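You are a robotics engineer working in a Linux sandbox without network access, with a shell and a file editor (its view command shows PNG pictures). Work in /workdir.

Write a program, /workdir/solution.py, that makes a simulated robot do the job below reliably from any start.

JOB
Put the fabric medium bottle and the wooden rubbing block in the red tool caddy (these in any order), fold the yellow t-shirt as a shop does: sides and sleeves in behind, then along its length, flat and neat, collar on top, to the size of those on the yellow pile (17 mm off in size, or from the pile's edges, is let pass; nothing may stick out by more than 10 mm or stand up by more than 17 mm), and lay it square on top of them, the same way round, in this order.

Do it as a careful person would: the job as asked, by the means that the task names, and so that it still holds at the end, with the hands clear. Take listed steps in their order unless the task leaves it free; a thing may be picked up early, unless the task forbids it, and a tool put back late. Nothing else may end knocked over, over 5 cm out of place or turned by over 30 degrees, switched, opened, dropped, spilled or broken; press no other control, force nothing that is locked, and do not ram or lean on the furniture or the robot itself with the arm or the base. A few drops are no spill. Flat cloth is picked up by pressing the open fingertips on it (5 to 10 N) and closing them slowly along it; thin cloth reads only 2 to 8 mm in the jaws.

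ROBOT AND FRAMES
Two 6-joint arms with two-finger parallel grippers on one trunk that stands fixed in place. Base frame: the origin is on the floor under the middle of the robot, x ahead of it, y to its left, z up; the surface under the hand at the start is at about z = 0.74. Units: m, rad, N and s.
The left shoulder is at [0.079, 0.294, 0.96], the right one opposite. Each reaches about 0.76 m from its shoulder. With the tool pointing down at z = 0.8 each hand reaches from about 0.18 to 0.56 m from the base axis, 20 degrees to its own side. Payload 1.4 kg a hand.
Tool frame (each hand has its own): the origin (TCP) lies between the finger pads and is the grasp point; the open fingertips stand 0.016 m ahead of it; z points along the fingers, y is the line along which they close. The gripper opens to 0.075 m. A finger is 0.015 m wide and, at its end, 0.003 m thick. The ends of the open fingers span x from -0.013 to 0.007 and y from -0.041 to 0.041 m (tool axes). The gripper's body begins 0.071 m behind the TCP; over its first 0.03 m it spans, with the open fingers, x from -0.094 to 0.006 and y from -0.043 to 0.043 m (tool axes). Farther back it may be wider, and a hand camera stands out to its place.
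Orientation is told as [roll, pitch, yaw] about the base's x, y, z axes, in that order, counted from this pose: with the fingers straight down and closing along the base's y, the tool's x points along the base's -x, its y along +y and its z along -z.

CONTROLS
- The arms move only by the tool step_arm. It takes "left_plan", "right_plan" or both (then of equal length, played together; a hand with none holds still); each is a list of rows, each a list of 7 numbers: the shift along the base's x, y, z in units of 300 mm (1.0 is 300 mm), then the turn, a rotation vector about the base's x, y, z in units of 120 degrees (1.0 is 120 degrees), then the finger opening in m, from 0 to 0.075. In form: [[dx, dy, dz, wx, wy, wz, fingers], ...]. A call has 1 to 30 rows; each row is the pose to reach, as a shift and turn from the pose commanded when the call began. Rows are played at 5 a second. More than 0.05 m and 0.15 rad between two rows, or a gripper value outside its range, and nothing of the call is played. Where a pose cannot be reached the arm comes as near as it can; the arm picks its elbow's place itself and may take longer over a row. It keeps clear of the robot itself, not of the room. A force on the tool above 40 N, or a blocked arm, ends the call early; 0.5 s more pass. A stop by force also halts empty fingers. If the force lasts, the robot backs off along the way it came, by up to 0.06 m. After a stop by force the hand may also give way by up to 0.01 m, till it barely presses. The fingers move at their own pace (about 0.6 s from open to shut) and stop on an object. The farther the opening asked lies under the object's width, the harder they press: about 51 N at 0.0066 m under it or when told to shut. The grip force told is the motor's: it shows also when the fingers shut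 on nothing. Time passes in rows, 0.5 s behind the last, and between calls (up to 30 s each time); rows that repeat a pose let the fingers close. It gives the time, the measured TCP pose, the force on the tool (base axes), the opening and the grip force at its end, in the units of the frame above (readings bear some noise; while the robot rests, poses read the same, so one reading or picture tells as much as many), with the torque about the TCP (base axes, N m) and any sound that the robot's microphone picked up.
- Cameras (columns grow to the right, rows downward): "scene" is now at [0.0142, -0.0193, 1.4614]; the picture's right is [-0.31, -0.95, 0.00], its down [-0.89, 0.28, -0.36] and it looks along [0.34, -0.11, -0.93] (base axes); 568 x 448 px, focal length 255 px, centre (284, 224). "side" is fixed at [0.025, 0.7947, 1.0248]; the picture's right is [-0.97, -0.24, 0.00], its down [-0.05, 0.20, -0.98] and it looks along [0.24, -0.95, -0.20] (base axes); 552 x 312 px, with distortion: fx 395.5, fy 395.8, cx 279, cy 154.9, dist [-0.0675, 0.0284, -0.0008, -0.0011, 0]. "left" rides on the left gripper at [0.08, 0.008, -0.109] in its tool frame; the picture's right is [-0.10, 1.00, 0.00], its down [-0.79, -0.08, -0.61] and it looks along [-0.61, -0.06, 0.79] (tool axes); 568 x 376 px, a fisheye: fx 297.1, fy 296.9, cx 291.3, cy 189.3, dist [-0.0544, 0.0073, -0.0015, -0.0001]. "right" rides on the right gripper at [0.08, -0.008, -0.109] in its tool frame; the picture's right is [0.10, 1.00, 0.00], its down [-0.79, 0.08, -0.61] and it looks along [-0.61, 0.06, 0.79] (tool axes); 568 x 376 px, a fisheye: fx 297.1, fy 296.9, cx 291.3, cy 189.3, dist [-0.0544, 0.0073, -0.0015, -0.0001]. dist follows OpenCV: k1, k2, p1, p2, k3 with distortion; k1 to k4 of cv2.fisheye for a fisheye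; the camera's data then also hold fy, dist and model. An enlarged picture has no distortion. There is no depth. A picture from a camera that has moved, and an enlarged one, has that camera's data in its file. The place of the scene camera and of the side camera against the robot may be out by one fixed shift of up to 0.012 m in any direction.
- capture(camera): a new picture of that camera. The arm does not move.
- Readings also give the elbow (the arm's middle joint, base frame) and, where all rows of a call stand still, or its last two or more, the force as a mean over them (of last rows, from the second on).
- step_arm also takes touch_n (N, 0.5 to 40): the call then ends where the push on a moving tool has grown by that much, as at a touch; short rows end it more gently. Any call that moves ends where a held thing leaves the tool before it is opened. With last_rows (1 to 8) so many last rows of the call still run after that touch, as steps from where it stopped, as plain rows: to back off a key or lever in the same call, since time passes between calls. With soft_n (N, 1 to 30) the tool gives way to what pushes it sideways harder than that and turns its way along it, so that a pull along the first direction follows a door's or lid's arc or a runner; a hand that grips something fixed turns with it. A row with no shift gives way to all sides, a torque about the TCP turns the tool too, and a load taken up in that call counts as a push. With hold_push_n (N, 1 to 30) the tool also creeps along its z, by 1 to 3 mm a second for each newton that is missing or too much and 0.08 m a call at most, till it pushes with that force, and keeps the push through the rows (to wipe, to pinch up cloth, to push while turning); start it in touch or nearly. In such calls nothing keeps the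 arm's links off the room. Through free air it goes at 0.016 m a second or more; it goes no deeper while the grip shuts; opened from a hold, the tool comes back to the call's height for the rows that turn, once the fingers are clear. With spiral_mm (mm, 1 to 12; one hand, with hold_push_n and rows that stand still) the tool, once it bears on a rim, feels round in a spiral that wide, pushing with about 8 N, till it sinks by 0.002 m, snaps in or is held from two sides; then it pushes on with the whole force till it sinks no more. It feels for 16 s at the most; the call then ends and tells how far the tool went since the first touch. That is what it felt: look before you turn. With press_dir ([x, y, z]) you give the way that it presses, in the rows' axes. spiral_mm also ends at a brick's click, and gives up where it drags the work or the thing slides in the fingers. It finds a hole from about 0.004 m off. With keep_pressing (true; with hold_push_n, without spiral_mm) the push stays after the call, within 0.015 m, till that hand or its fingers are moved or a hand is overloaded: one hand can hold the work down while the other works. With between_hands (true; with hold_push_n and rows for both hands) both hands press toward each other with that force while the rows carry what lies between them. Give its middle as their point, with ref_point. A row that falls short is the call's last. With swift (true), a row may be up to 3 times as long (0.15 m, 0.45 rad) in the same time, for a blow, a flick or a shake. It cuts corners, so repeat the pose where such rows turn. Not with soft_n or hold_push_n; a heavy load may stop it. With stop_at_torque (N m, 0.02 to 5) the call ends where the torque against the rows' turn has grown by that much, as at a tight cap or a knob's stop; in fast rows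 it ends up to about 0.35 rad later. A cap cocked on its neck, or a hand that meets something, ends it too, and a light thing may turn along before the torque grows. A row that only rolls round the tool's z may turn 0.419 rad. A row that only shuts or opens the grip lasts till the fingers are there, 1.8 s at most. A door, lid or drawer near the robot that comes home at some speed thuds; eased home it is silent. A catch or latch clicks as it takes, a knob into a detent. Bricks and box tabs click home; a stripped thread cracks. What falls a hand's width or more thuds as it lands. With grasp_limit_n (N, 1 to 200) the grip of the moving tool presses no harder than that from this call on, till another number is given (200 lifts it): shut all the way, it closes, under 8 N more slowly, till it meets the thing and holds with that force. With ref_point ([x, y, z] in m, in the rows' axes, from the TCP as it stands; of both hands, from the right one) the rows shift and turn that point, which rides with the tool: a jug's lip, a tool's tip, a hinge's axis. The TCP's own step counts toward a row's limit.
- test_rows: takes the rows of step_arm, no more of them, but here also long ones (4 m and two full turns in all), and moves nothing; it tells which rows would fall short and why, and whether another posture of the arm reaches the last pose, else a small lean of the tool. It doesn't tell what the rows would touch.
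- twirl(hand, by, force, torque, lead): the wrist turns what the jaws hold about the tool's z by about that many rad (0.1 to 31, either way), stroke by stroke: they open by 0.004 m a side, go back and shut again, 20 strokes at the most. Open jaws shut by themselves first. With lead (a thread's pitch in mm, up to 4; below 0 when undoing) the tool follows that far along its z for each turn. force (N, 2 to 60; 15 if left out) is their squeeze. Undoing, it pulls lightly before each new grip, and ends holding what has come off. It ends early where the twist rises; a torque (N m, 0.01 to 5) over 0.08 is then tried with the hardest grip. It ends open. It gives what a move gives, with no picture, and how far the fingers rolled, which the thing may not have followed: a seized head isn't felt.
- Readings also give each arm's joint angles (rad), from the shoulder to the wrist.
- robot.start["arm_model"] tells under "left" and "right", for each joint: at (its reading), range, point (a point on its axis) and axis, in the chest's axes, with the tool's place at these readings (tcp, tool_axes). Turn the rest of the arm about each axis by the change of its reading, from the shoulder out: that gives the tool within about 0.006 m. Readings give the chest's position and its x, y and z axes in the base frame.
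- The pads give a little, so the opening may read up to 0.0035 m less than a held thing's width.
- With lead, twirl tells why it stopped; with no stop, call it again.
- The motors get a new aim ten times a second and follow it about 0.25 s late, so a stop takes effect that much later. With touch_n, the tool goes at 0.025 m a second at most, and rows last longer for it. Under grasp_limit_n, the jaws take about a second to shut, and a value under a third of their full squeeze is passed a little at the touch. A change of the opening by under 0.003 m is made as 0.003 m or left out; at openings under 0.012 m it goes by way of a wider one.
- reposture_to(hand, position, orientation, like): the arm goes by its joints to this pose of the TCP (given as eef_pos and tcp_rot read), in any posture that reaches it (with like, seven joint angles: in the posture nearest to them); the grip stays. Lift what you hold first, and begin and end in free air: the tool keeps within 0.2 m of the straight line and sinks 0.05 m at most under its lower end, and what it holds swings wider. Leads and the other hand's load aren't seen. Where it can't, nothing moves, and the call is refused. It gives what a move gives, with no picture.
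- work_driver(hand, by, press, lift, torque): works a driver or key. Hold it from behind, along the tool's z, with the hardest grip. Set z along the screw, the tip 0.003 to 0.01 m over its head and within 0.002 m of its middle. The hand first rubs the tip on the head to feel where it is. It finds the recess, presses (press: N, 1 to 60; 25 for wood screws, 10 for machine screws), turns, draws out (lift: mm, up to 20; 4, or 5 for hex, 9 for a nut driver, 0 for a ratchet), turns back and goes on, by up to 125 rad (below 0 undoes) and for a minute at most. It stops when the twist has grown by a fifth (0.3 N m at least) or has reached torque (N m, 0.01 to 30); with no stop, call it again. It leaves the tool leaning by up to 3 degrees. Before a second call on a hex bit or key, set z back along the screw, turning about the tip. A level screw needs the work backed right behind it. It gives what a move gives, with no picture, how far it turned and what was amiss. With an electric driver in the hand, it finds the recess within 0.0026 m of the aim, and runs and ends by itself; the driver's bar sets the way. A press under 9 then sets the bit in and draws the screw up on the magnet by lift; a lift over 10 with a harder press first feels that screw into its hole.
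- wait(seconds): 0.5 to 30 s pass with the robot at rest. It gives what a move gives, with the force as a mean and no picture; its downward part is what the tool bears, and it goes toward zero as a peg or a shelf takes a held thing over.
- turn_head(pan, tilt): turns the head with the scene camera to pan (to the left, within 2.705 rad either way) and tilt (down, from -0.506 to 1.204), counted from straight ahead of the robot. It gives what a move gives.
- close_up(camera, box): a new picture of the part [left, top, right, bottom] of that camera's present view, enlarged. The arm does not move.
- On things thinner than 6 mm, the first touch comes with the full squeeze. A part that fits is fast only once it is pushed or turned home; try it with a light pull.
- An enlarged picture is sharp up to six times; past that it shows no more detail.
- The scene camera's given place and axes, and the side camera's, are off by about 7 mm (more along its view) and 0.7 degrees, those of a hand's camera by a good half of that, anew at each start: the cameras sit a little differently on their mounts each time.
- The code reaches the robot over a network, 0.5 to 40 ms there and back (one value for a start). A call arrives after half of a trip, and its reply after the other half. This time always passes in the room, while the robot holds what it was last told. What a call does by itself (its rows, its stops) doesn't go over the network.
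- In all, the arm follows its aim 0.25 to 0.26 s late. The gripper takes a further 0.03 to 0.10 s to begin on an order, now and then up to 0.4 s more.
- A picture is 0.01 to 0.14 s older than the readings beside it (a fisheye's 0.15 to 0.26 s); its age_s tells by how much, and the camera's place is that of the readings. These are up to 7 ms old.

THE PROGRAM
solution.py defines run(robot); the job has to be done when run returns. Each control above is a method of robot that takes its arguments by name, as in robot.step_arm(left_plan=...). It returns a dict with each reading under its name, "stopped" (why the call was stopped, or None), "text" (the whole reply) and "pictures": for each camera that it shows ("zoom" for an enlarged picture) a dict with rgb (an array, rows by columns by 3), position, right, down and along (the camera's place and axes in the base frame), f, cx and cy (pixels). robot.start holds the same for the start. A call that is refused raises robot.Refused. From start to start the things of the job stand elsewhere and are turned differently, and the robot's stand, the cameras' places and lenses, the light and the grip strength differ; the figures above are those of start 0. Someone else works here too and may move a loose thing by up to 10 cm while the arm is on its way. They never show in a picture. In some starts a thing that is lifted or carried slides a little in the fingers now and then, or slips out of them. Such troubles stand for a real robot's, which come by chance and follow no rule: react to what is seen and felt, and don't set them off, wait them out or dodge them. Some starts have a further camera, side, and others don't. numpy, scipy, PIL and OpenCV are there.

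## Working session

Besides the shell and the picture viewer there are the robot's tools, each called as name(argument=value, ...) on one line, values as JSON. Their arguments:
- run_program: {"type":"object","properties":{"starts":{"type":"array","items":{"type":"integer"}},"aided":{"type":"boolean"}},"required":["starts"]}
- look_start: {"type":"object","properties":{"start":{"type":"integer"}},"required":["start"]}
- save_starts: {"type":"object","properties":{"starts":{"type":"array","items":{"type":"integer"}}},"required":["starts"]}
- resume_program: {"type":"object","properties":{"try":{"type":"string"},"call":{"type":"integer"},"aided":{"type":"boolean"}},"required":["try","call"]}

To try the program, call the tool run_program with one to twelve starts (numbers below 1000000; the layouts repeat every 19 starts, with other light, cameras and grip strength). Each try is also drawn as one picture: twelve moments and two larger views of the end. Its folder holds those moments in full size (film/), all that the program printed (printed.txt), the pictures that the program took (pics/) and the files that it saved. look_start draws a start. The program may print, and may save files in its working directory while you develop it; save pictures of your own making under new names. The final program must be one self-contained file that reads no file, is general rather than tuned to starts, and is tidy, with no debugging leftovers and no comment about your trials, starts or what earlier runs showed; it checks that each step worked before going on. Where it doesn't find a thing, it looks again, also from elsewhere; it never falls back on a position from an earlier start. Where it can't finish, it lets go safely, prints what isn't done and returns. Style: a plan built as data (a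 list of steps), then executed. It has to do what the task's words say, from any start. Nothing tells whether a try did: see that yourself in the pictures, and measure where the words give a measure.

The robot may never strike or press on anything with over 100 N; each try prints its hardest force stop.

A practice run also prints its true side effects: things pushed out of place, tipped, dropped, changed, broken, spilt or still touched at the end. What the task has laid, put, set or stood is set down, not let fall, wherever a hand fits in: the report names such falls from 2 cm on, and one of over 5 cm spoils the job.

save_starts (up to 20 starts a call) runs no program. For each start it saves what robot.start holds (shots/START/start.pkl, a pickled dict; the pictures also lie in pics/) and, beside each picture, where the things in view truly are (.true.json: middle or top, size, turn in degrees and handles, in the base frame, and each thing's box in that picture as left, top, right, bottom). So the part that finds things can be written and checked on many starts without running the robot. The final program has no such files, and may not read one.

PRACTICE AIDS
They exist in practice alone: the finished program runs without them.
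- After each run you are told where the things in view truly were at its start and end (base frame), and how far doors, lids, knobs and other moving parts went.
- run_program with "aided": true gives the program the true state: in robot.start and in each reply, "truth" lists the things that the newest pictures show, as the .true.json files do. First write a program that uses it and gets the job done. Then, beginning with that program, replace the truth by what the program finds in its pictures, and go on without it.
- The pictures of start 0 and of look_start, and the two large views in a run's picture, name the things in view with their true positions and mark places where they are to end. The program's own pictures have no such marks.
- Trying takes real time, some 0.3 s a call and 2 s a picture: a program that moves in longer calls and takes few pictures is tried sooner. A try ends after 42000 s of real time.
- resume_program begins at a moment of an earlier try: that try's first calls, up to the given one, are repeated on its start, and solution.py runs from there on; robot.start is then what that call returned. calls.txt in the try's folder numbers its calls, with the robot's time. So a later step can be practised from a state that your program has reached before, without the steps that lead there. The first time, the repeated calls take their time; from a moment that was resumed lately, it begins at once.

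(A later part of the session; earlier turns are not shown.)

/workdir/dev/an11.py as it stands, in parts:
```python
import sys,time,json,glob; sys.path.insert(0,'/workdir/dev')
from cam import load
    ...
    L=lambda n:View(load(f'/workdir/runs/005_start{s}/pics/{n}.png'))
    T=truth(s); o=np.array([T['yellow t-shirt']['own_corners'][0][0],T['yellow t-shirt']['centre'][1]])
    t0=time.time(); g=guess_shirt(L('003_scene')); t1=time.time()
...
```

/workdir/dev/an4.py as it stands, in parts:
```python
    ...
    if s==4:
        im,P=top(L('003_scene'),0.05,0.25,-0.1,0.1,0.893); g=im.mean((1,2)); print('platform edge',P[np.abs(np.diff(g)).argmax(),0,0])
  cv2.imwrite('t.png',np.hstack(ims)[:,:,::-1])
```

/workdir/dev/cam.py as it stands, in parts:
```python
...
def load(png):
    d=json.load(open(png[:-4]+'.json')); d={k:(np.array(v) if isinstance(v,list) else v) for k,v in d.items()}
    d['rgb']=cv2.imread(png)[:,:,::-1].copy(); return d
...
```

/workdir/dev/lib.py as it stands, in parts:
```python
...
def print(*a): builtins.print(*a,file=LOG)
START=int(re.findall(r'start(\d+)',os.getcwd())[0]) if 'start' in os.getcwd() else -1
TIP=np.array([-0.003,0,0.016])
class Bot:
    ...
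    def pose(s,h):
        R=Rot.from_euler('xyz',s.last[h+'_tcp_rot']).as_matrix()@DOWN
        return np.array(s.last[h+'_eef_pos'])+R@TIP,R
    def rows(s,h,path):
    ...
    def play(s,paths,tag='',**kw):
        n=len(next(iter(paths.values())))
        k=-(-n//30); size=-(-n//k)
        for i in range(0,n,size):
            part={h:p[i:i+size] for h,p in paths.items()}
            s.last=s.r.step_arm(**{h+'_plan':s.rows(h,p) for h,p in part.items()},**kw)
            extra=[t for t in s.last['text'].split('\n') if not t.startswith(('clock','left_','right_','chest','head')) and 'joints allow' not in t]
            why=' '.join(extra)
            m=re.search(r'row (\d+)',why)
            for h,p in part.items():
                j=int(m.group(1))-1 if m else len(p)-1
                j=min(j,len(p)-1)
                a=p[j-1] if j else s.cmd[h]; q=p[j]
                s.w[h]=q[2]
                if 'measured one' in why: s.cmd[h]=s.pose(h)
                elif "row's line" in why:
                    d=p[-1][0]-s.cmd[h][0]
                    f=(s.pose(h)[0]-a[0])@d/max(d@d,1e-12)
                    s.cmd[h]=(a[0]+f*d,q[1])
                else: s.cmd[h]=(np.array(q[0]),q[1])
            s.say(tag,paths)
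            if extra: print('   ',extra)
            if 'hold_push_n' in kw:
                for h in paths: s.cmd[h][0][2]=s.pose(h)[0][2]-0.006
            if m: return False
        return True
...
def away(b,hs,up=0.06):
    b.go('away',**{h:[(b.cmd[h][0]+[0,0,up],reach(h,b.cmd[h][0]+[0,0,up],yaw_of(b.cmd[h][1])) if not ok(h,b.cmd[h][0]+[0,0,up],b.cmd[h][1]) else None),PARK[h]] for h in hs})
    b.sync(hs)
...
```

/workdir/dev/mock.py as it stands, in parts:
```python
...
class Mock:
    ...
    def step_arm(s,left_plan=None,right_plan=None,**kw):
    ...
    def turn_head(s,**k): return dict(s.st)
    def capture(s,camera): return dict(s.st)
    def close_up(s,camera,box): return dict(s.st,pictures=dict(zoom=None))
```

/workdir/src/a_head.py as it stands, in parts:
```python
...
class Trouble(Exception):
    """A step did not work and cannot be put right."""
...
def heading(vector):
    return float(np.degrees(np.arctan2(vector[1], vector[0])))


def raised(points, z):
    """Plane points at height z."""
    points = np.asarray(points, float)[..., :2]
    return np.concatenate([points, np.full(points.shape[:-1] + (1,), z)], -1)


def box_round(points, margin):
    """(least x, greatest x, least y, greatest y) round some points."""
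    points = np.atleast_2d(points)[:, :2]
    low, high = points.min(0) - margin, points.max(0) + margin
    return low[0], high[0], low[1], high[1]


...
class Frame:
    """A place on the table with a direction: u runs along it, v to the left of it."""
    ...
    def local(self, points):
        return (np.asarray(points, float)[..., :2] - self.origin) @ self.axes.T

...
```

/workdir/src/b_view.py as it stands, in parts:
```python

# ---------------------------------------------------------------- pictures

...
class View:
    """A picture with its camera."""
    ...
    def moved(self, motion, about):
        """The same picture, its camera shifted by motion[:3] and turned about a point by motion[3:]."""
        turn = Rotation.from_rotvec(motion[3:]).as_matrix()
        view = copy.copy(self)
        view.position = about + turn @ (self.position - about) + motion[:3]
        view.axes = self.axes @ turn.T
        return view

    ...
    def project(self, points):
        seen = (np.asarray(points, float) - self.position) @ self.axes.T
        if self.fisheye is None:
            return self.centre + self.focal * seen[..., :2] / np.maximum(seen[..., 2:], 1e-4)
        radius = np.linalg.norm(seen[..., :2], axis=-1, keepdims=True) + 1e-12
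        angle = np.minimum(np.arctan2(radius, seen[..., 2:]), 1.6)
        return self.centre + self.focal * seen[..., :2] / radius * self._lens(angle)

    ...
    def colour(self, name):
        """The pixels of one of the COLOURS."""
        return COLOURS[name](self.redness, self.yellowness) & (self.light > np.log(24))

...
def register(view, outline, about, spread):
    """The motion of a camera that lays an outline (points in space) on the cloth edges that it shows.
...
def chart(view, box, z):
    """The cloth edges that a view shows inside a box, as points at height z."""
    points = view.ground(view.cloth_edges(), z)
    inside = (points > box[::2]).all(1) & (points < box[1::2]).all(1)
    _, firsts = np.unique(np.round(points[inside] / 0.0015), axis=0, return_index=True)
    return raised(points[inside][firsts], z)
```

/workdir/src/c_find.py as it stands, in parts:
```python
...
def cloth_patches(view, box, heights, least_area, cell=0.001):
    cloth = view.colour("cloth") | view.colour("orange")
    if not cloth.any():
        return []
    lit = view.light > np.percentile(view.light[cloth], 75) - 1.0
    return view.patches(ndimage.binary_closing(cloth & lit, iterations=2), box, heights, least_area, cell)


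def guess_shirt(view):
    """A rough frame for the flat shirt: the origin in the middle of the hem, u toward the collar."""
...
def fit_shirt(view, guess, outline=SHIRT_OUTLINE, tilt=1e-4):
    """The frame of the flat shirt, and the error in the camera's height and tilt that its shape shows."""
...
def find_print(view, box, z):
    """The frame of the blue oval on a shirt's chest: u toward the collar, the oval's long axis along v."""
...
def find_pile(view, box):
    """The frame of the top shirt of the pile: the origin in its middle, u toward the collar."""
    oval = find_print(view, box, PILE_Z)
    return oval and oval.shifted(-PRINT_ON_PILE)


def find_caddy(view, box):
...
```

```bash
cd /workdir && sed -i 's/"wood": lambda red, yellow: .*/"wood": lambda red, yellow: (red > 0.04) \& (red < 0.55) \& (yellow > 0.24) \& (yellow < 0.66) \& (abs(yellow - red - 0.26) < 0.26),/' src/b_view.py && cat > src/d_arms.py <<'E'

# ---------------------------------------------------------------- arms

SHOULDERS = {"left": np.array([0.06, 0.3, 0.96]), "right": np.array([0.06, -0.3, 0.96])}
JOINT_LOWS = np.array([-1.536, 0.035, -1.536, 0.035, -2.059])
JOINT_HIGHS = np.array([2.059, 3.054, 1.536, 3.107, 2.059])
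FINGERS_DOWN = np.diag([-1.0, 1.0, -1.0])
TCP_TO_TIP = np.array([-0.003, 0.0, 0.016])
WRIST = np.array([-0.041, 0.0, -0.1823])
# What sticks out of a hand, in tool axes from the fingertips, and the room each part needs:
# the camera, the racks, the corners of the body and the wrist.
HAND_PARTS = np.array([(0.083, 0, -0.125), (-0.04, 0.08, -0.10), (-0.04, -0.08, -0.10),
                       (-0.091, 0.043, -0.087), (-0.091, -0.043, -0.087), WRIST])
PART_ROOM = np.array([0.035, 0.02, 0.02, 0.01, 0.01, 0.05])
# Boxes as (least corner, greatest corner).
FIXED_OBSTACLES = {"table": ((-1, -2, 0), (2, 2, TABLE_Z + 0.01)), "platform": ((-1, -0.46, 0), (0.15, 0.46, 0.893))}
ROW_SHIFT, ROW_TURN = 0.045, 0.14


def lean_changes(most_roll):
    """Changes of (yaw, pitch, roll), the least disturbing first."""
    changes = np.stack(np.meshgrid(np.arange(-12, 13, 6), np.arange(-60, 61, 2),
                                   np.arange(-most_roll, most_roll + 1, 3)), -1).reshape(-1, 3)
    return changes[np.argsort(np.square(changes * [2.5, 1, 1]).sum(1), kind="stable")]


ANY_CHANGES, LEVEL_CHANGES = lean_changes(63), lean_changes(3)


def attitude(lean):
    """Tool axes for (yaw, pitch, roll). Pitch swings the fingertips ahead, roll swings them to the left."""
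    yaw, pitch, roll = np.moveaxis(np.asarray(lean, float), -1, 0)
    return Rotation.from_euler("ZXY", np.stack([yaw, roll, -pitch], -1), degrees=True).as_matrix() @ FINGERS_DOWN


@dataclass(frozen=True)
class Pose:
    """Where the fingertips are, how the hand leans and how far it is open."""
    tip: np.ndarray
    lean: np.ndarray
    opening: float

    @property
    def tcp(self):
        return self.tip - attitude(self.lean) @ TCP_TO_TIP

    def shifted(self, shift):
        return replace(self, tip=self.tip + shift)

    def opened(self, opening):
        return replace(self, opening=opening)

    def towards(self, other, part):
        return Pose(self.tip + part * (other.tip - self.tip),
                    np.add(self.lean, part * np.subtract(other.lean, self.lean)), other.opening)

    def turn_to(self, other):
        return Rotation.from_matrix(attitude(other.lean) @ attitude(self.lean).T).as_rotvec()


PARKED = {"left": Pose(np.array([0.38, 0.42, 1.12]), (15, 60, 0), 0.045),
          "right": Pose(np.array([0.42, -0.42, 1.28]), (-15, 80, 0), 0.045)}


def reaches(hand, tip, axes):
    """For each set of tool axes, whether the arm can hold its fingertips at tip with them."""
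    upper, fore, crank = 0.264, np.hypot(0.245, 0.06), np.arctan2(0.06, 0.245)
    wrist = tip + axes @ WRIST - SHOULDERS[hand]
    azimuth = np.arctan2(wrist[:, 1], wrist[:, 0])
    turned = Rotation.from_euler("z", -azimuth[:, None]).as_matrix() @ axes @ FINGERS_DOWN
    pitch = np.arctan2(turned[:, 0, 2], turned[:, 2, 2])
    out = np.hypot(wrist[:, 0], wrist[:, 1]) - 0.02 + 0.074 * np.sin(pitch)
    up = wrist[:, 2] + 0.074 * np.cos(pitch)
    stretch = np.hypot(out, up)
    bend = np.arccos(np.clip((stretch ** 2 - upper ** 2 - fore ** 2) / (2 * upper * fore), -1, 1))
    shoulder = np.arctan2(out, up) - np.arctan2(fore * np.sin(bend), upper + fore * np.cos(bend))
    joints = np.stack([shoulder, bend + crank, pitch + np.pi - shoulder - bend - crank,
                       np.arccos(np.clip(turned[:, 1, 2], -1, 1)), np.arctan2(turned[:, 1, 0], turned[:, 1, 1])], 1)
    return (stretch < upper + fore - 0.008) & ((joints > JOINT_LOWS + 0.05) & (joints < JOINT_HIGHS - 0.05)).all(1)


def clears_right_arm(tip, axes, right):
    """Whether the left wrist keeps off the right elbow when the right arm reaches past it."""
    arm = (right.tip + attitude(right.lean) @ WRIST - SHOULDERS["right"])[:2]
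    along, aside = Frame(SHOULDERS["right"][:2], heading(arm)).local(tip + axes @ WRIST).T
    return (along > np.linalg.norm(arm) - 0.1) | (aside > 0.135 + 0.35 * (tip[2] - CLOTH_Z))


class Arms:
    """Moves the hands. Poses are as the scene camera sees them; `offset` is that less what a hand reads."""

    def __init__(self, robot):
        self.robot = robot
        self.reading = robot.start
        self.obstacles = dict(FIXED_OBSTACLES)
        self.offset = {hand: np.zeros(3) for hand in HANDS}
        self.aim = {hand: self.measured(hand) for hand in HANDS}

    def width(self, hand):
        return self.reading[hand + "_width"]

    def measured(self, hand):
        turn = Rotation.from_euler("xyz", self.reading[hand + "_tcp_rot"])
        yaw, roll, pitch = turn.as_euler("ZXY", degrees=True)
        tip = self.reading[hand + "_eef_pos"] + turn.apply(FINGERS_DOWN @ TCP_TO_TIP) + self.offset[hand]
        return Pose(tip, np.array([yaw, -pitch, roll]), min(self.width(hand), 0.075))

    def set_offset(self, hand, offset):
        self.aim[hand] = self.aim[hand].shifted(offset - self.offset[hand])
        self.offset[hand] = offset

    def allows(self, hand, tip, leans, right=None):
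        """For each lean, whether the hand can be at tip with it, clear of everything."""
        axes = attitude(np.atleast_2d(leans))
        free = reaches(hand, tip - self.offset[hand], axes)
        parts = tip + HAND_PARTS @ axes.transpose(0, 2, 1)
        for low, high in self.obstacles.values():
            free &= (np.linalg.norm(parts - np.clip(parts, low, high), axis=2) > PART_ROOM).all(1)
        if hand == "left" and right is not None:
            free &= clears_right_arm(tip, axes, right)
        return free

    def posture(self, hand, pose, right=None, level=False):
        """The pose, leaning as little otherwise as the arm needs; None if no lean will do."""
        for changes in np.split(LEVEL_CHANGES if level else ANY_CHANGES, [1, 300, 1500, 5000]):
            if len(changes):
                free = self.allows(hand, pose.tip, pose.lean + changes, right)
                if free.any():
                    return replace(pose, lean=pose.lean + changes[free.argmax()])
        return None

    def move(self, ways, pace=ROW_SHIFT):
        """Takes each hand through its list of poses. Returns whether they got through."""
        rows, at = [], self.aim
        for leg in zip(*ways.values()):
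            ends = dict(zip(ways, leg))
            for row in self._spaced(at, ends, pace):
                for hand in sorted(row, reverse=True):
                    row[hand] = self.posture(hand, row[hand], row.get("right", self.aim["right"])) or row[hand]
                rows.append(row)
            at = ends
        return self.play(rows)

    def play(self, rows, pace=ROW_SHIFT, **options):
        """Plays rows ({hand: pose}) as they are. Returns whether they ran to their end."""
        rows = [row for at, ends in zip([self.aim] + rows, rows) for row in self._spaced(at, ends, pace)]
        for part in np.array_split(np.array(rows), -(-len(rows) // 30)):
            plans = {hand + "_plan": [[*(row[hand].tcp - self.aim[hand].tcp) / 0.3,
                                       *self.aim[hand].turn_to(row[hand]) / np.radians(120), row[hand].opening]
                                      for row in part] for hand in part[0]}
            self.reading = self.robot.step_arm(**plans, **options)
            ended = self.reading["stopped"] is None and "out of reach" not in self.reading["text"]
            for hand, pose in part[-1].items():
                self.aim[hand] = pose if ended else self._stopped_aim(hand, pose)
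                if "hold_push_n" in options:
                    sink = self.measured(hand).tip[2] - 0.006 - self.aim[hand].tip[2]
                    self.aim[hand] = self.aim[hand].shifted(sink * UP)
            if not ended:
                return False
        return True

    def _stopped_aim(self, hand, goal):
        here = self.measured(hand)
        if "row's line" not in self.reading["text"]:
            return here.opened(goal.opening)
        way = goal.tip - self.aim[hand].tip
        return self.aim[hand].towards(goal, (here.tip - self.aim[hand].tip) @ way / max(way @ way, 1e-12))

    @staticmethod
    def _spaced(at, ends, pace):
        need = max(max(np.linalg.norm(end.tip - at[hand].tip) / pace,
                       np.linalg.norm(np.radians(np.subtract(end.lean, at[hand].lean))) / ROW_TURN)
                   for hand, end in ends.items())
        count = max(1, int(np.ceil(need - 1e-6)))
        return [{hand: at[hand].towards(end, k / count) for hand, end in ends.items()} for k in range(1, count + 1)]

    def settle(self, goals, keep=np.eye(3)):
        """Takes up the lag of the soft joints. `keep` projects out directions that must not be forced."""
        for _ in range(2):
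            misses = {hand: keep @ (goal.tip - self.measured(hand).tip) for hand, goal in goals.items()}
            if max(map(np.linalg.norm, misses.values())) < 0.003:
                return
            self.play([{hand: self.aim[hand].shifted(np.clip(miss, -0.012, 0.012)) for hand, miss in misses.items()}])

    def grip(self, hands, opening, **options):
        return self.play([{hand: self.aim[hand].opened(opening) for hand in hands}], **options)

    def press(self, hands, force):
        return self.play([{hand: self.aim[hand] for hand in hands}] * 6, hold_push_n=force, press_dir=[0, 0, -1])

    def park(self, hands=HANDS, rise=0.05):
        self.move({hand: [self.aim[hand].shifted(rise * UP), PARKED[hand]] for hand in hands})

E
cat > src/e_job.py <<'E'

# ---------------------------------------------------------------- the job

class Job:
    """The robot, and what is known of the table."""

    def __init__(self, robot):
        self.robot = robot
        self.arms = Arms(robot)
        self.overview = None
        self.scene_error = np.zeros(6)
        self.table_edge = None
        self.shirt = None
        self.pile = None
        self.pile_home = None
        self.caddy = None

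    def scene_view(self, picture):
        view = View(picture)
        return view.moved(self.scene_error, view.position)

    def look_round(self):
        self.overview = self.scene_view(self.robot.capture(camera="scene")["pictures"]["scene"])
        return self.overview

    def look(self, box):
        """An enlarged scene picture of a box on the table."""
        corners = [(x, y, z) for x in box[:2] for y in box[2:] for z in (TABLE_Z, TABLE_Z + 0.1)]
        pixels = np.clip(self.overview.project(corners), 0, self.overview.light.shape[::-1]).astype(int)
        reply = self.robot.close_up(camera="scene", box=[*pixels.min(0).tolist(), *pixels.max(0).tolist()])
        return self.scene_view(reply["pictures"]["zoom"])

    def hand_view(self, hand):
        view = View(self.robot.capture(camera=hand)["pictures"][hand])
        view.position = view.position + self.arms.offset[hand]
        return view

    def sight(self, hand, outline):
        """Learns where a hand truly is from how its camera sees a known outline."""
        motion, matched = register(self.hand_view(hand), outline, self.arms.measured(hand).tip,
                                   [0.008, 0.008, 0.006, 0.04, 0.04, 0.04])
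        if matched >= 120 and np.linalg.norm(motion[:3]) < 0.035:
            self.arms.set_offset(hand, self.arms.offset[hand] + motion[:3])

    def avoid(self, name, points, top):
        box = box_round(points, 0.0)
        self.arms.obstacles[name] = ((box[0], box[2], 0.0), (box[1], box[3], top))

    def set_pile(self, frame, top=PILE_Z):
        self.pile = frame
        self.avoid("pile", frame.at(CORNERS * [FOLDED_LENGTH, FOLDED_WIDTH]), top)


CORNERS = np.array([(0.5, 0.5), (0.5, -0.5), (-0.5, -0.5), (-0.5, 0.5)])


def shirt_box(frame):
    return box_round(frame.at(SHIRT_OUTLINE), 0.03)


def survey(job):
    """Finds the shirt, the pile and the table's edge, and brings the cameras and the hands to agree."""
    arms = job.arms
    arms.park(rise=0.0)
    for pan, tilt in ((-0.15, 1.0), (-0.3, 1.1), (0.0, 0.9)):
        job.robot.turn_head(pan=pan, tilt=tilt)
        guess = guess_shirt(job.look_round())
        view = guess and job.look(shirt_box(guess))
        fit = guess and fit_shirt(view, guess, tilt=0.02)
        if fit:
            break
    else:
        raise Trouble("no flat t-shirt in view")
    shirt, job.scene_error = fit
    outline = chart(view.moved(job.scene_error, view.position), shirt_box(shirt), CLOTH_Z)
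    arms.move({"left": [Pose(raised(shirt.at((0.1, 0.15)), 0.88), (-30, 0, 0), 0.045)],
               "right": [Pose(raised(shirt.at((0.28, -0.13)), 0.88), (0, 20, 0), 0.045)]})
    for hand in HANDS:
        job.sight(hand, outline)
    common = np.mean(list(arms.offset.values()), 0) * [1, 1, 0]
    job.scene_error[:3] -= common
    job.shirt = Frame(shirt.origin - common[:2], shirt.angle)
    for hand in HANDS:
        arms.set_offset(hand, arms.offset[hand] - common)
    arms.park(rise=0.0)

    view = job.look_round()
    table = view.patches(view.colour("table") | view.colour("cloth"), TABLE_AREA, [TABLE_Z], 0.2, cell=0.004)[0]
    green = view.patches(view.colour("table"), TABLE_AREA, [TABLE_Z], 0.01, cell=0.002)[0]
    job.table_edge = np.percentile(green[:, 0], 0.2)
    arms.obstacles["wall"] = ((-1, -2, 0), (2, green[:, 1].min(), 2))
    for patch in cloth_patches(view, TABLE_AREA, [PILE_Z], 0.025, cell=0.003):
        if np.linalg.norm(patch.mean(0) - job.shirt.at(SHIRT_MIDDLE)) > 0.2:
            box = box_round(patch, 0.03)
            job.pile_home = job.pile_home or find_pile(job.look(box), box)
    if job.pile_home is None:
        raise Trouble("no pile of folded shirts in view")
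    job.set_pile(job.pile_home)


# ---------------------------------------------------------------- the caddy

@dataclass(frozen=True)
class Thing:
    name: str
    find: object
    width: float
    height: float
    grip_height: float
    opening: float
    place: tuple
    round: bool


BOTTLE = Thing("bottle", find_bottle, 0.04, 0.1, 0.052, 0.075, (-0.05, 0.025), True)
BLOCK = Thing("block", find_block, 0.038, 0.034, 0.024, 0.062, (0.035, 0.0), False)
CARRY_HEIGHT = 0.06


def in_caddy(job, frame):
    return (abs(job.caddy.local(frame.origin)) < [CADDY_LENGTH / 2 - 0.015, CADDY_WIDTH / 2 - 0.015]).all()


def look_for(job, thing):
    """Looks for a thing and the caddy, first where they are kept, then all over the table."""
    middle = job.shirt.at(SHIRT_MIDDLE)
    for box in ((job.table_edge - 0.01, middle[0] + 0.17, middle[1] + 0.08, middle[1] + 0.52),
                (job.table_edge - 0.01, middle[0] + 0.35, middle[1] - 0.3, middle[1] + 0.55)):
        view = job.look(box)
        job.caddy = find_caddy(view, box) or job.caddy
        frame = thing.find(view, box)
        if frame and job.caddy:
            job.avoid("caddy", job.caddy.at(CORNERS * [CADDY_LENGTH, CADDY_WIDTH]), TABLE_Z + CADDY_HEIGHT)
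            return frame
    return None


def grips(job, thing, frame):
    """The left hand's poses for taking a thing and for setting it in the caddy, with one pitch for both."""
    azimuth = heading(frame.origin - SHOULDERS["left"][:2])
    yaws = [0.7 * azimuth, -20, -75] if thing.round else [(frame.angle - azimuth + 70) % 180 + azimuth - 70]
    set_yaw = job.caddy.angle + (-10 if thing.round else 12)
    for pitch in sorted(range(-35, 40, 2), key=abs):
        for yaw in yaws:
            poses = [Pose(raised(point, TABLE_Z + thing.grip_height + floor) + attitude(lean) @ TCP_TO_TIP, lean,
                          thing.opening)
                     for point, floor, lean in ((frame.origin, 0.0, (yaw, pitch, 0)),
                                                (job.caddy.at(thing.place), 0.004, (set_yaw, pitch, 0)))]
            if all(job.arms.allows("left", pose.tip, pose.lean)[0] for pose in poses):
                return poses
    raise Trouble(f"the {thing.name} is out of reach")


def hover_over(job, thing, frame):
    """Brings the left hand over a thing, following it if it has been moved. Returns where its camera sees it."""
    for _ in range(3):
        take, _ = grips(job, thing, frame)
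        job.arms.move({"left": [replace(take, tip=raised(take.tip, max(TABLE_Z + thing.height + 0.035, 0.84)))]})
        seen = thing.find(job.hand_view("left"), box_round(frame.origin, 0.15))
        if seen is None or np.linalg.norm(seen.origin - frame.origin) < 0.025:
            return seen
        frame = seen
    return None


def carry_to_caddy(job, thing, frame):
    arms = job.arms
    take, put = grips(job, thing, frame)
    arms.move({"left": [replace(take, tip=raised(take.tip, arms.aim["left"].tip[2])), take]}, pace=0.03)
    arms.settle({"left": take})
    arms.grip(["left"], 0.0, grasp_limit_n=30)
    if abs(arms.width("left") - thing.width) < 0.012:
        take, put = take.opened(0.0), put.opened(0.0)
        if arms.move({"left": [take.shifted(CARRY_HEIGHT * UP), put.shifted(CARRY_HEIGHT * UP)]}, pace=0.03):
            arms.move({"left": [put.shifted(0.012 * UP)]}, pace=0.025)
        if arms.width("left") > thing.width - 0.012:
            arms.play([{"left": replace(arms.aim["left"], tip=raised(arms.aim["left"].tip, put.tip[2] - 0.012))}],
                      pace=0.006, touch_n=5)
    arms.grip(["left"], 0.058, grasp_limit_n=200)
    arms.park(["left"], rise=max(0.88 - arms.aim["left"].tip[2], 0.0))


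def put_in_caddy(job, thing):
    for _ in range(6):
        frame = look_for(job, thing)
        if frame is None:
            continue
        if in_caddy(job, frame):
            job.avoid(thing.name, frame.at(CORNERS * 0.024), TABLE_Z + thing.height + 0.004)
            return
        frame = hover_over(job, thing, frame)
        if frame is None:
            job.arms.park(["left"])
        else:
            carry_to_caddy(job, thing, frame)
    raise Trouble(f"the {thing.name} is not in the caddy")

E
cat > src/f_fold.py <<'E'

# ---------------------------------------------------------------- folding

PINCH_OPENING, PINCH_PUSH = 0.045, 5
BOTH_PLIES, ONE_PLY = 0.0023, 0.0013
RIDGE = 0.018
TAUT = 0.007
CREASE_V = 0.094
HEM_INSET, SHOULDER_INSET = 0.02, 0.032
STRIP_ANGLE, STRIP_Y, STRIP_XS = -2.0, 0.015, (0.235, 0.275)


def pinch_pose(job, hand, point, yaw, pitch):
    return job.arms.posture(hand, Pose(raised(point, CLOTH_Z), np.array([yaw, pitch, 0]), PINCH_OPENING), level=True)


def pinch(job, goals, outline):
    """Presses the open fingertips on the cloth at each hand's goal and closes them along it."""
    arms = job.arms
    if None in goals.values():
        raise Trouble("the shirt is out of reach")
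    for attempt in range(3):
        arms.move({hand: [goal.shifted(0.055 * UP)] for hand, goal in goals.items()})
        for hand in goals:
            job.sight(hand, outline)
        low = {hand: goal.shifted(0.009 * UP) for hand, goal in goals.items()}
        arms.play([low], pace=0.025)
        arms.settle(low)
        arms.press(goals, PINCH_PUSH)
        arms.grip(goals, 0.0, hold_push_n=PINCH_PUSH, press_dir=[0, 0, -1])
        goals = {hand: goal.opened(goal.opening + 0.006) for hand, goal in goals.items()
                 if arms.width(hand) < (BOTH_PLIES if attempt < 2 else ONE_PLY)}
        if not goals:
            return
        arms.play([{hand: arms.aim[hand].shifted(0.01 * UP).opened(goal.opening) for hand, goal in goals.items()}])
    raise Trouble("the fingers get no hold on the shirt")


def carry_cloth(job, ways, pace):
    job.arms.move(ways, pace)
    if min(map(job.arms.width, ways)) < 0.001:
        raise Trouble("the shirt slipped out of the fingers")


def let_go(job, hands, outward):
    """Opens the fingers so that they wipe the pinched ridge outward, and takes the hands away."""
    arms, outward = job.arms, raised(outward, 0.0)
    arms.play([{hand: arms.aim[hand].shifted(0.008 * outward).opened(0.024) for hand in hands}])
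    arms.move({hand: [arms.aim[hand].shifted(0.012 * outward + 0.03 * UP),
                      arms.aim[hand].shifted(0.012 * outward + 0.08 * UP), PARKED[hand]] for hand in hands})


def turn_under(job, crease, side):
    """Lifts the line held at both ends and lays it on `crease`, whose origin is the left hand's end.

    side is 1 if the part to go under lies to the left of the line, -1 if it lies to the right.
    """
    arms = job.arms
    held = {hand: arms.measured(hand) for hand in HANDS}
    span = np.linalg.norm(held["right"].tip - held["left"].tip)
    turn = crease.angle - heading(held["right"].tip - held["left"].tip)
    ways = {}
    for hand, u, pull in (("left", 0.0, -TAUT / 2), ("right", span, TAUT / 2)):
        lean = np.array([arms.aim[hand].lean[0] + turn, arms.aim[hand].lean[1], 0])
        ways[hand] = [replace(arms.aim[hand], tip=held[hand].tip + 0.04 * UP)]
        ways[hand] += [Pose(raised(crease.at((u + pull, -side * (RIDGE + back))), CLOTH_Z + height), lean, 0.0)
                       for back, height in ((0.16, 0.17), (0.05, 0.052), (0.0, 0.01))]
    carry_cloth(job, ways, pace=0.025)
    along = raised(crease.axes[0], 0.0)
    arms.settle({hand: way[-1] for hand, way in ways.items()}, keep=np.eye(3) - np.outer(along, along))
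    let_go(job, ["right"], side * crease.axes[1])
    upright = arms.posture("left", replace(arms.aim["left"], lean=ways["left"][-1].lean))
    if upright and np.abs(upright.lean - arms.aim["left"].lean).max() > 5:
        arms.play([{"left": upright}])
    let_go(job, ["left"], side * crease.axes[1])


def make_room(job, shift=(0.0, 0.0)):
    """Leans the left hand, which holds the hem, out of the right arm's way, and draws the hem by `shift`."""
    arms = job.arms
    lean = np.array([*arms.aim["left"].lean[:2], -25])
    carry_cloth(job, {"left": [Pose(raised(arms.measured("left").tip[:2] + shift, CLOTH_Z + 0.007), lean, 0.0)]}, 0.02)


def fold_left_side(job):
    """Folds the left side under and lays the shirt where both hands reach the next fold."""
    arms = job.arms
    hem_point, shoulder_point = (HEM_INSET, CREASE_V), (HALF_SHIRT[6, 0] - SHOULDER_INSET, CREASE_V)

    def locate(guess, outline):
        for _ in range(2):
            view = job.look(shirt_box(guess))
            fit = fit_shirt(view, guess, outline)
            if fit:
                return fit[0], chart(view, shirt_box(fit[0]), CLOTH_Z)
            guess = guess_shirt(job.look_round()) or guess
        raise Trouble("the shirt does not lie flat where it can be seen")

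    def shoulder_pose(frame):
        return pinch_pose(job, "right", frame.at(shoulder_point), frame.angle, 25)

    shirt, outline = locate(job.shirt, SHIRT_OUTLINE)
    pinch(job, {"left": pinch_pose(job, "left", shirt.at(hem_point), shirt.angle, 0)}, outline)
    draw = (hem_point - SHIRT_MIDDLE) / np.linalg.norm(hem_point - SHIRT_MIDDLE)
    for _ in range(3):
        pull = next((length for length in np.arange(0, 0.16, 0.005) if shoulder_pose(shirt.shifted(length * draw))), 0.0)
        pull += 0.01 * (pull > 0)
        make_room(job, pull * draw @ shirt.axes)
        shirt, outline = locate(shirt.shifted(pull * draw), SHIRT_OUTLINE[SHIRT_OUTLINE[:, 0] > 0.24])
        if shoulder_pose(shirt):
            break
    pinch(job, {"right": shoulder_pose(shirt)}, outline)

    hem = arms.measured("left").tip[:2] - HEM_INSET * shirt.axes[0]
    y = min(max(STRIP_Y, hem[1] + 0.035), arms.obstacles["caddy"][0][1] - 0.02)
    drift = 0.3 * (y - hem[1]) + 0.005
    crease = Frame(np.array([np.clip(np.clip(hem[0], *STRIP_XS), hem[0] - drift, hem[0] + drift), y]), STRIP_ANGLE)
    turn_under(job, crease.shifted((HEM_INSET, 0)), 1)
    job.shirt = crease.shifted((0, -CREASE_V))


def shirt_points(job):
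    """The points that the partly folded shirt covers, and its edges in space."""
    box = shirt_box(job.shirt)
    for _ in range(2):
        view = job.look(box)
        patches = cloth_patches(view, box, [CLOTH_Z + 0.002], 0.04)
        if patches:
            points = min(patches, key=lambda patch: np.linalg.norm(patch.mean(0) - job.shirt.at(SHIRT_MIDDLE)))
            edges = chart(view, box, CLOTH_Z + 0.002)
            return points, edges[cKDTree(points[::7]).query(edges[:, :2])[0] < 0.01]
        box = TABLE_AREA
    raise Trouble("the shirt is not in view")


def side_line(frame, points, side):
    """A frame along the left (1) or right (-1) edge of the shirt, and how far the edge strays from it."""
    u, v = frame.local(points).T
    stations = np.arange(0.04, 0.39, 0.01)
    edge = np.array([side * np.max(side * v[abs(u - station) < 0.002], initial=-1.0) for station in stations])
    slope, offset = np.polyfit(stations, edge, 1)
    stray = np.abs(edge - offset - slope * stations).max()
    return Frame(frame.at((0, offset)), frame.angle + np.degrees(np.arctan(slope))), stray


def ends_of(frame, points):
    """Where the shirt begins and ends along a frame's u axis."""
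    u, v = frame.local(points).T
    on_line = u[abs(v) < 0.003]
    if len(on_line) < 500:
        raise Trouble("the shirt does not lie as it should")
    return on_line.min(), on_line.max()


def fold_right_side(job):
    points, outline = shirt_points(job)
    crease, _ = side_line(job.shirt, points, 1)
    line = crease.shifted((0, -FOLDED_WIDTH - 0.002))
    hem, shoulder = ends_of(line, points)
    hem = max(hem + HEM_INSET, job.table_edge + 0.016 - line.origin[0])
    pinch(job, {"left": pinch_pose(job, "left", line.at((hem, 0)), line.angle, 0)}, outline)
    make_room(job)
    goals = (pinch_pose(job, "right", line.at((shoulder - inset, 0)), line.angle, 25)
             for inset in np.arange(SHOULDER_INSET, 0.07, 0.004))
    pinch(job, {"right": next(filter(None, goals), None)}, outline)
    turn_under(job, line.shifted((line.local(job.arms.measured("left").tip)[0], 0)), -1)
    job.shirt = crease.shifted((0, -FOLDED_WIDTH / 2))


def measure_strip(job):
    """The frame of the side-folded shirt (origin at the collar's tips), its width and its edges."""
    points, outline = shirt_points(job)
    left, right = (side_line(job.shirt, points, side)[0] for side in (1, -1))
    job.shirt = Frame((left.origin + right.origin) / 2, (left.angle + right.angle) / 2)
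    width = np.linalg.norm(left.at(SHIRT_MIDDLE) - right.at(SHIRT_MIDDLE))
    u, v = job.shirt.local(points).T
    collar = np.mean([u[(side * v > 0) & (side * v < 0.07)].max() for side in (1, -1)])
    return job.shirt.shifted((collar, 0)), width, outline


# ---------------------------------------------------------------- the pile

def see_pile(job, near, z=PILE_Z):
    for margin in (0.19, 0.35):
        box = box_round(near, margin)
        box = (*box[:3], min(box[3], job.shirt.at(SHIRT_MIDDLE)[1] - 0.09))
        frame = find_print(job.look(box), box, z)
        if frame:
            return frame.shifted(-PRINT_ON_PILE)
    raise Trouble("the pile is not in view")


def fetch_pile(job):
    """Slides the pile up beside the shirt with two fingertips pressed on its top."""
    arms = job.arms
    _, width, _ = measure_strip(job)
    for _ in range(4):
        job.set_pile(see_pile(job, job.pile.origin))
        goal = Frame(np.array([max(0.36, job.table_edge + 0.075), 0.0]), job.pile.angle)
        overlap = job.shirt.local(goal.at(CORNERS * [FOLDED_LENGTH, FOLDED_WIDTH]))[:, 1].max() + width / 2
        way = goal.origin - (0, overlap + 0.025) - job.pile.origin
        if np.linalg.norm(way) < 0.018:
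            return
        yaw = heading(job.pile.origin - SHOULDERS["right"][:2])
        top = arms.posture("right", Pose(raised(job.pile.origin, PILE_Z + 0.008), np.array([yaw, 0, 0]), 0.06), level=True)
        if top is None:
            break
        arms.move({"right": [top.shifted(0.05 * UP), top]})
        arms.settle({"right": top})
        arms.press(["right"], 6)
        arms.play([{"right": arms.aim["right"].shifted(raised(way, 0.0))}], pace=0.015, hold_push_n=6, press_dir=[0, 0, -1])
        job.set_pile(Frame(job.pile.origin + way, job.pile.angle))
        arms.park(["right"])
    raise Trouble("the pile does not come within reach of both hands")


def fold_onto_pile(job):
    """Lifts the shirt by its middle, so that it hangs doubled, and lays it on the pile, collar first."""
    arms, pile = job.arms, job.pile
    strip, width, outline = measure_strip(job)
    sides = {"left": 1, "right": -1}
    reach = width / 2 - 0.018

    def over_pile(hand, u, v, height, opening=0.0):
        return Pose(raised(pile.at((u, v)), PILE_Z + height), np.array([pile.angle - 90 * sides[hand], 22, 0]), opening)

    box = box_round(pile.at(PRINT_ON_PILE), 0.075)
    oval = chart(job.look(box_round(pile.origin, 0.15)), box, PILE_Z)
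    oval = oval[np.linalg.norm(pile.local(oval).__sub__(PRINT_ON_PILE) / [0.042, 0.07], axis=1) < 1]
    at_strip = dict(arms.offset)
    arms.move({hand: [over_pile(hand, -0.09, side * reach, 0.06, 0.045)] for hand, side in sides.items()})
    for hand in HANDS:
        job.sight(hand, oval)
    at_pile = dict(arms.offset)
    for hand in HANDS:
        arms.set_offset(hand, at_strip[hand])

    pinch(job, {hand: pinch_pose(job, hand, strip.at((-FOLDED_LENGTH - 0.003, side * reach)), strip.angle - 90 * side, 22)
                for hand, side in sides.items()}, outline)
    held = {hand: arms.measured(hand) for hand in HANDS}
    carry_cloth(job, {hand: [replace(arms.aim[hand], tip=held[hand].tip + 0.262 * UP)] for hand in HANDS}, 0.025)
    ways = {}
    for hand, side in sides.items():
        arms.set_offset(hand, at_pile[hand])
        u, v = strip.local(held[hand].tip)
        u, v = u + FOLDED_LENGTH / 2 + RIDGE, v + side * TAUT / 2
        start = over_pile(hand, FOLDED_LENGTH / 2 + 0.02, v, 0.225)
        ways[hand] = [start] * 4 + [over_pile(hand, u + 0.04, v, 0.045), over_pile(hand, u, v, 0.022)]
    carry_cloth(job, ways, 0.022)
    across = raised(pile.axes[1], 0.0)
    arms.settle({hand: way[-1] for hand, way in ways.items()}, keep=np.eye(3) - np.outer(across, across))
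    let_go(job, HANDS, -pile.axes[0])


def push_pose(job, hand, point):
    """Open fingers beside the pile's left side, leaning away so that only their tips touch it."""
    for pitch in (45, 42, 39):
        pose = Pose(raised(point, TABLE_Z + 0.012), np.array([job.pile_home.angle - 90, pitch, 0]), 0.075)
        if reaches(hand, pose.tip - job.arms.offset[hand], attitude([pose.lean]))[0]:
            return pose
    return None


def return_pile(job):
    """Pushes the pile back to its place, with whichever hand reaches it."""
    arms, home, top = job.arms, job.pile_home, PILE_Z + 0.025
    marker = see_pile(job, job.pile.origin, top)
    slip, twist = marker.local(job.pile.origin), job.pile.angle - marker.angle
    touch = FOLDED_WIDTH / 2
    for _ in range(5):
        job.set_pile(Frame(marker.at(slip), marker.angle + twist), top)
        miss = home.local(job.pile.origin)
        if miss[1] < 0.008:
            break
        slant = np.clip(miss[0] / miss[1], -0.6, 0.6)
        contact = miss + (0.6 * slant * touch, touch)
        travels = np.linspace(0.025, -miss[1], 20)
        points = home.at(contact + np.outer(travels, (slant, 1)))
        for hand in ("right", "left"):
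            poses = [push_pose(job, hand, point) for point in points]
            poses = poses[:(poses + [None]).index(None)]
            if len(poses) > 3:
                break
        else:
            break
        arms.move({hand: [poses[0].shifted(0.09 * UP)]})
        arms.play([{hand: poses[0]}], pace=0.025)
        arms.settle({hand: poses[0]})
        arms.play([{hand: poses[-1]}], pace=0.015)
        pushed = home.local(arms.measured(hand).tip)
        arms.play([{hand: arms.aim[hand].shifted(raised(0.015 * home.axes[1], 0.005))}])
        arms.park([hand], rise=0.09)
        marker = see_pile(job, home.at((pushed[0], pushed[1] - touch)), top)
        touch = np.clip(pushed[1] - home.local(marker.at(slip))[1], 0.075, 0.12)
    if np.linalg.norm(home.local(job.pile.origin)) > 0.04:
        raise Trouble("the pile is not back in its place")

E
cat > src/g_run.py <<'E'

# ---------------------------------------------------------------- the plan

PLAN = [
    ("look over the table", survey),
    ("put the bottle in the caddy", put_in_caddy, BOTTLE),
    ("put the block in the caddy", put_in_caddy, BLOCK),
    ("fold the left side and sleeve in behind", fold_left_side),
    ("fold the right side and sleeve in behind", fold_right_side),
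    ("draw the pile within reach of both hands", fetch_pile),
    ("fold the shirt along its length and lay it on the pile", fold_onto_pile),
    ("slide the pile back to its place", return_pile),
]


def run(robot):
    job = Job(robot)
    for number, (name, action, *arguments) in enumerate(PLAN):
        try:
            action(job, *arguments)
        except (Trouble, robot.Refused) as trouble:
            print(f"Stopped: {trouble}. Not done: " + "; ".join(step[0] for step in PLAN[number:]) + ".")
            return
    print("Done.")
E
cat > dev/build.sh <<'E'
#!/bin/sh
cd /workdir && cat src/[a-z]_*.py > main.py && python3 -c "import main"
E
chmod +x dev/build.sh && dev/build.sh
cat > dev/harness.py <<'E'
"""dev wrapper: logs every call, pickles the job after each step, can resume."""
import sys,os,re,time,pickle,builtins,traceback,shutil,inspect
import numpy as np
sys.path.insert(0,'/workdir')
shutil.copy('/workdir/main.py','main_used.py')
import main as M
np.set_printoptions(precision=4,suppress=True,linewidth=200)
LOG=open('log.txt','a',buffering=1)
def log(*a): builtins.print(*a,file=LOG)
M.print=log
START=int(re.findall(r'start(\d+)',os.getcwd())[0])
class Spy:
    def __init__(s,robot): s.r=robot; s.Refused=robot.Refused; s.start=robot.start; s.n=0; s.t0=time.time(); s.job=None; s.T={}; s.pend=None; s.note(robot.start)
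    def note(s,r):
        for t in r.get('truth') or []:
            n=t['name']
            if 'folded' in n: n='pile' if t['centre'][2]>0.76 else 'pile0'
            s.T[n]=t
    def flush(s):
        if s.pend:
            tag,hs,r=s.pend; s.pend=None; a=s.job.arms
            for h in hs:
                m=a.measured(h)
                log(f"{tag} {h[0].upper()} p={m.tip} e={np.round((m.tip-a.aim[h].tip)*1000).astype(int)} lean={np.round(m.lean).astype(int)} F={r[h+'_wrist_force']} w={r[h+'_width']} g={r[h+'_gripper_force']}")
            extra=[t for t in r['text'].split('\n') if not t.startswith(('clock','left_','right_','chest','head')) and 'joints allow' not in t]
            if extra or r['stopped']: log('    !',r['stopped'],extra)
    def __getattr__(s,name):
        f=getattr(s.r,name)
        def g(**kw):
            s.flush()
            r=f(**kw); s.n+=1; s.note(r)
            st=[x.function for x in inspect.stack(0) if x.filename.endswith('main.py') and x.function not in('play','<genexpr>','<dictcomp>')]
            tag=f"#{s.n} t={r.get('clock')} rt={time.time()-s.t0:.0f} {'<'.join(st[:2])}"
            if name=='step_arm':
                hs=[h for h in M.HANDS if h+'_plan' in kw]; s.pend=(tag+f" n={len(kw[hs[0]+'_plan'])}",hs,r)
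            else: log(tag,name,kw)
            return r
        return g
def wrap(name):
    f=getattr(M,name)
    def g(*a,**k):
        r=f(*a,**k)
        d=r
        if name=='measure_strip': d=r[:2]
        log('   >',name,d); return r
    setattr(M,name,g)
for n in 'register find_pile find_print find_caddy side_line ends_of measure_strip look_for hover_over'.split():
    if hasattr(M,n): wrap(n)
def truth(spy,tag=''):
    for k in('yellow t-shirt','pile','pile0'):
        if k in spy.T: log('TRUTH',tag,k,{a:b for a,b in spy.T[k].items() if a not in('name','box','size','foot_top_z')})
def drive(robot,steps=None,resume=None,after=None):
    spy=Spy(robot); job=M.Job(spy); spy.job=job
    if resume:
        d=pickle.load(open(resume,'rb')); spy.n=d.pop('n'); job.__dict__.update(d); job.robot=spy; job.arms.robot=spy
    for k,(name,action,*args) in enumerate(M.PLAN):
        if steps is not None and k not in steps: continue
        log('=====',k,name)
        try: action(job,*args)
        except Exception as e:
            spy.flush(); log('FAILED',traceback.format_exc()); print('FAILED at',k,repr(e))
            try:
                job.arms.grip(M.HANDS,0.03); job.arms.park(); job.look((0.17,0.75,-0.5,0.2)); truth(spy)
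            except Exception: log(traceback.format_exc())
            return job
        spy.flush(); log('offsets',job.arms.offset); truth(spy,'(last seen)')
        job.robot=job.arms.robot=None
        pickle.dump(dict(job.__dict__,n=spy.n),open(f'state{k}.pkl','wb')); job.robot=job.arms.robot=spy
        log('saved',k,'at call',spy.n)
        if after: after(k,job,spy)
    return job
E
cat > solution.py <<'E'
import sys; sys.path.insert(0,'/workdir/dev')
from harness import *
def run(robot):
    job=drive(robot,steps=[0,1,2])
    for n in ('fabric medium bottle','wooden rubbing block','red tool caddy'): log(job.robot.T.get(n))
E
python3 - <<'E'
import main as M, numpy as np
for h in M.HANDS: print(M.reaches(h,M.PARKED[h].tip,M.attitude([M.PARKED[h].lean])))
import sys; sys.path.insert(0,'dev'); import kv
rng=np.random.default_rng(0); bad=0;n=0
for i in range(300):
    h=M.HANDS[i%2]; tip=rng.uniform([.2,-.5,.74],[.7,.3,1.05]); L=rng.uniform([-120,-40,-50],[120,70,50],(50,3))
    a=M.reaches(h,tip,M.attitude(L)); b=kv.okv(h,tip,kv.att(*L.T),0.008); bad+=(a!=b).sum(); n+=a.sum()
print(bad,n)
E
```

```text
[ True]
[ True]
0 4812
```

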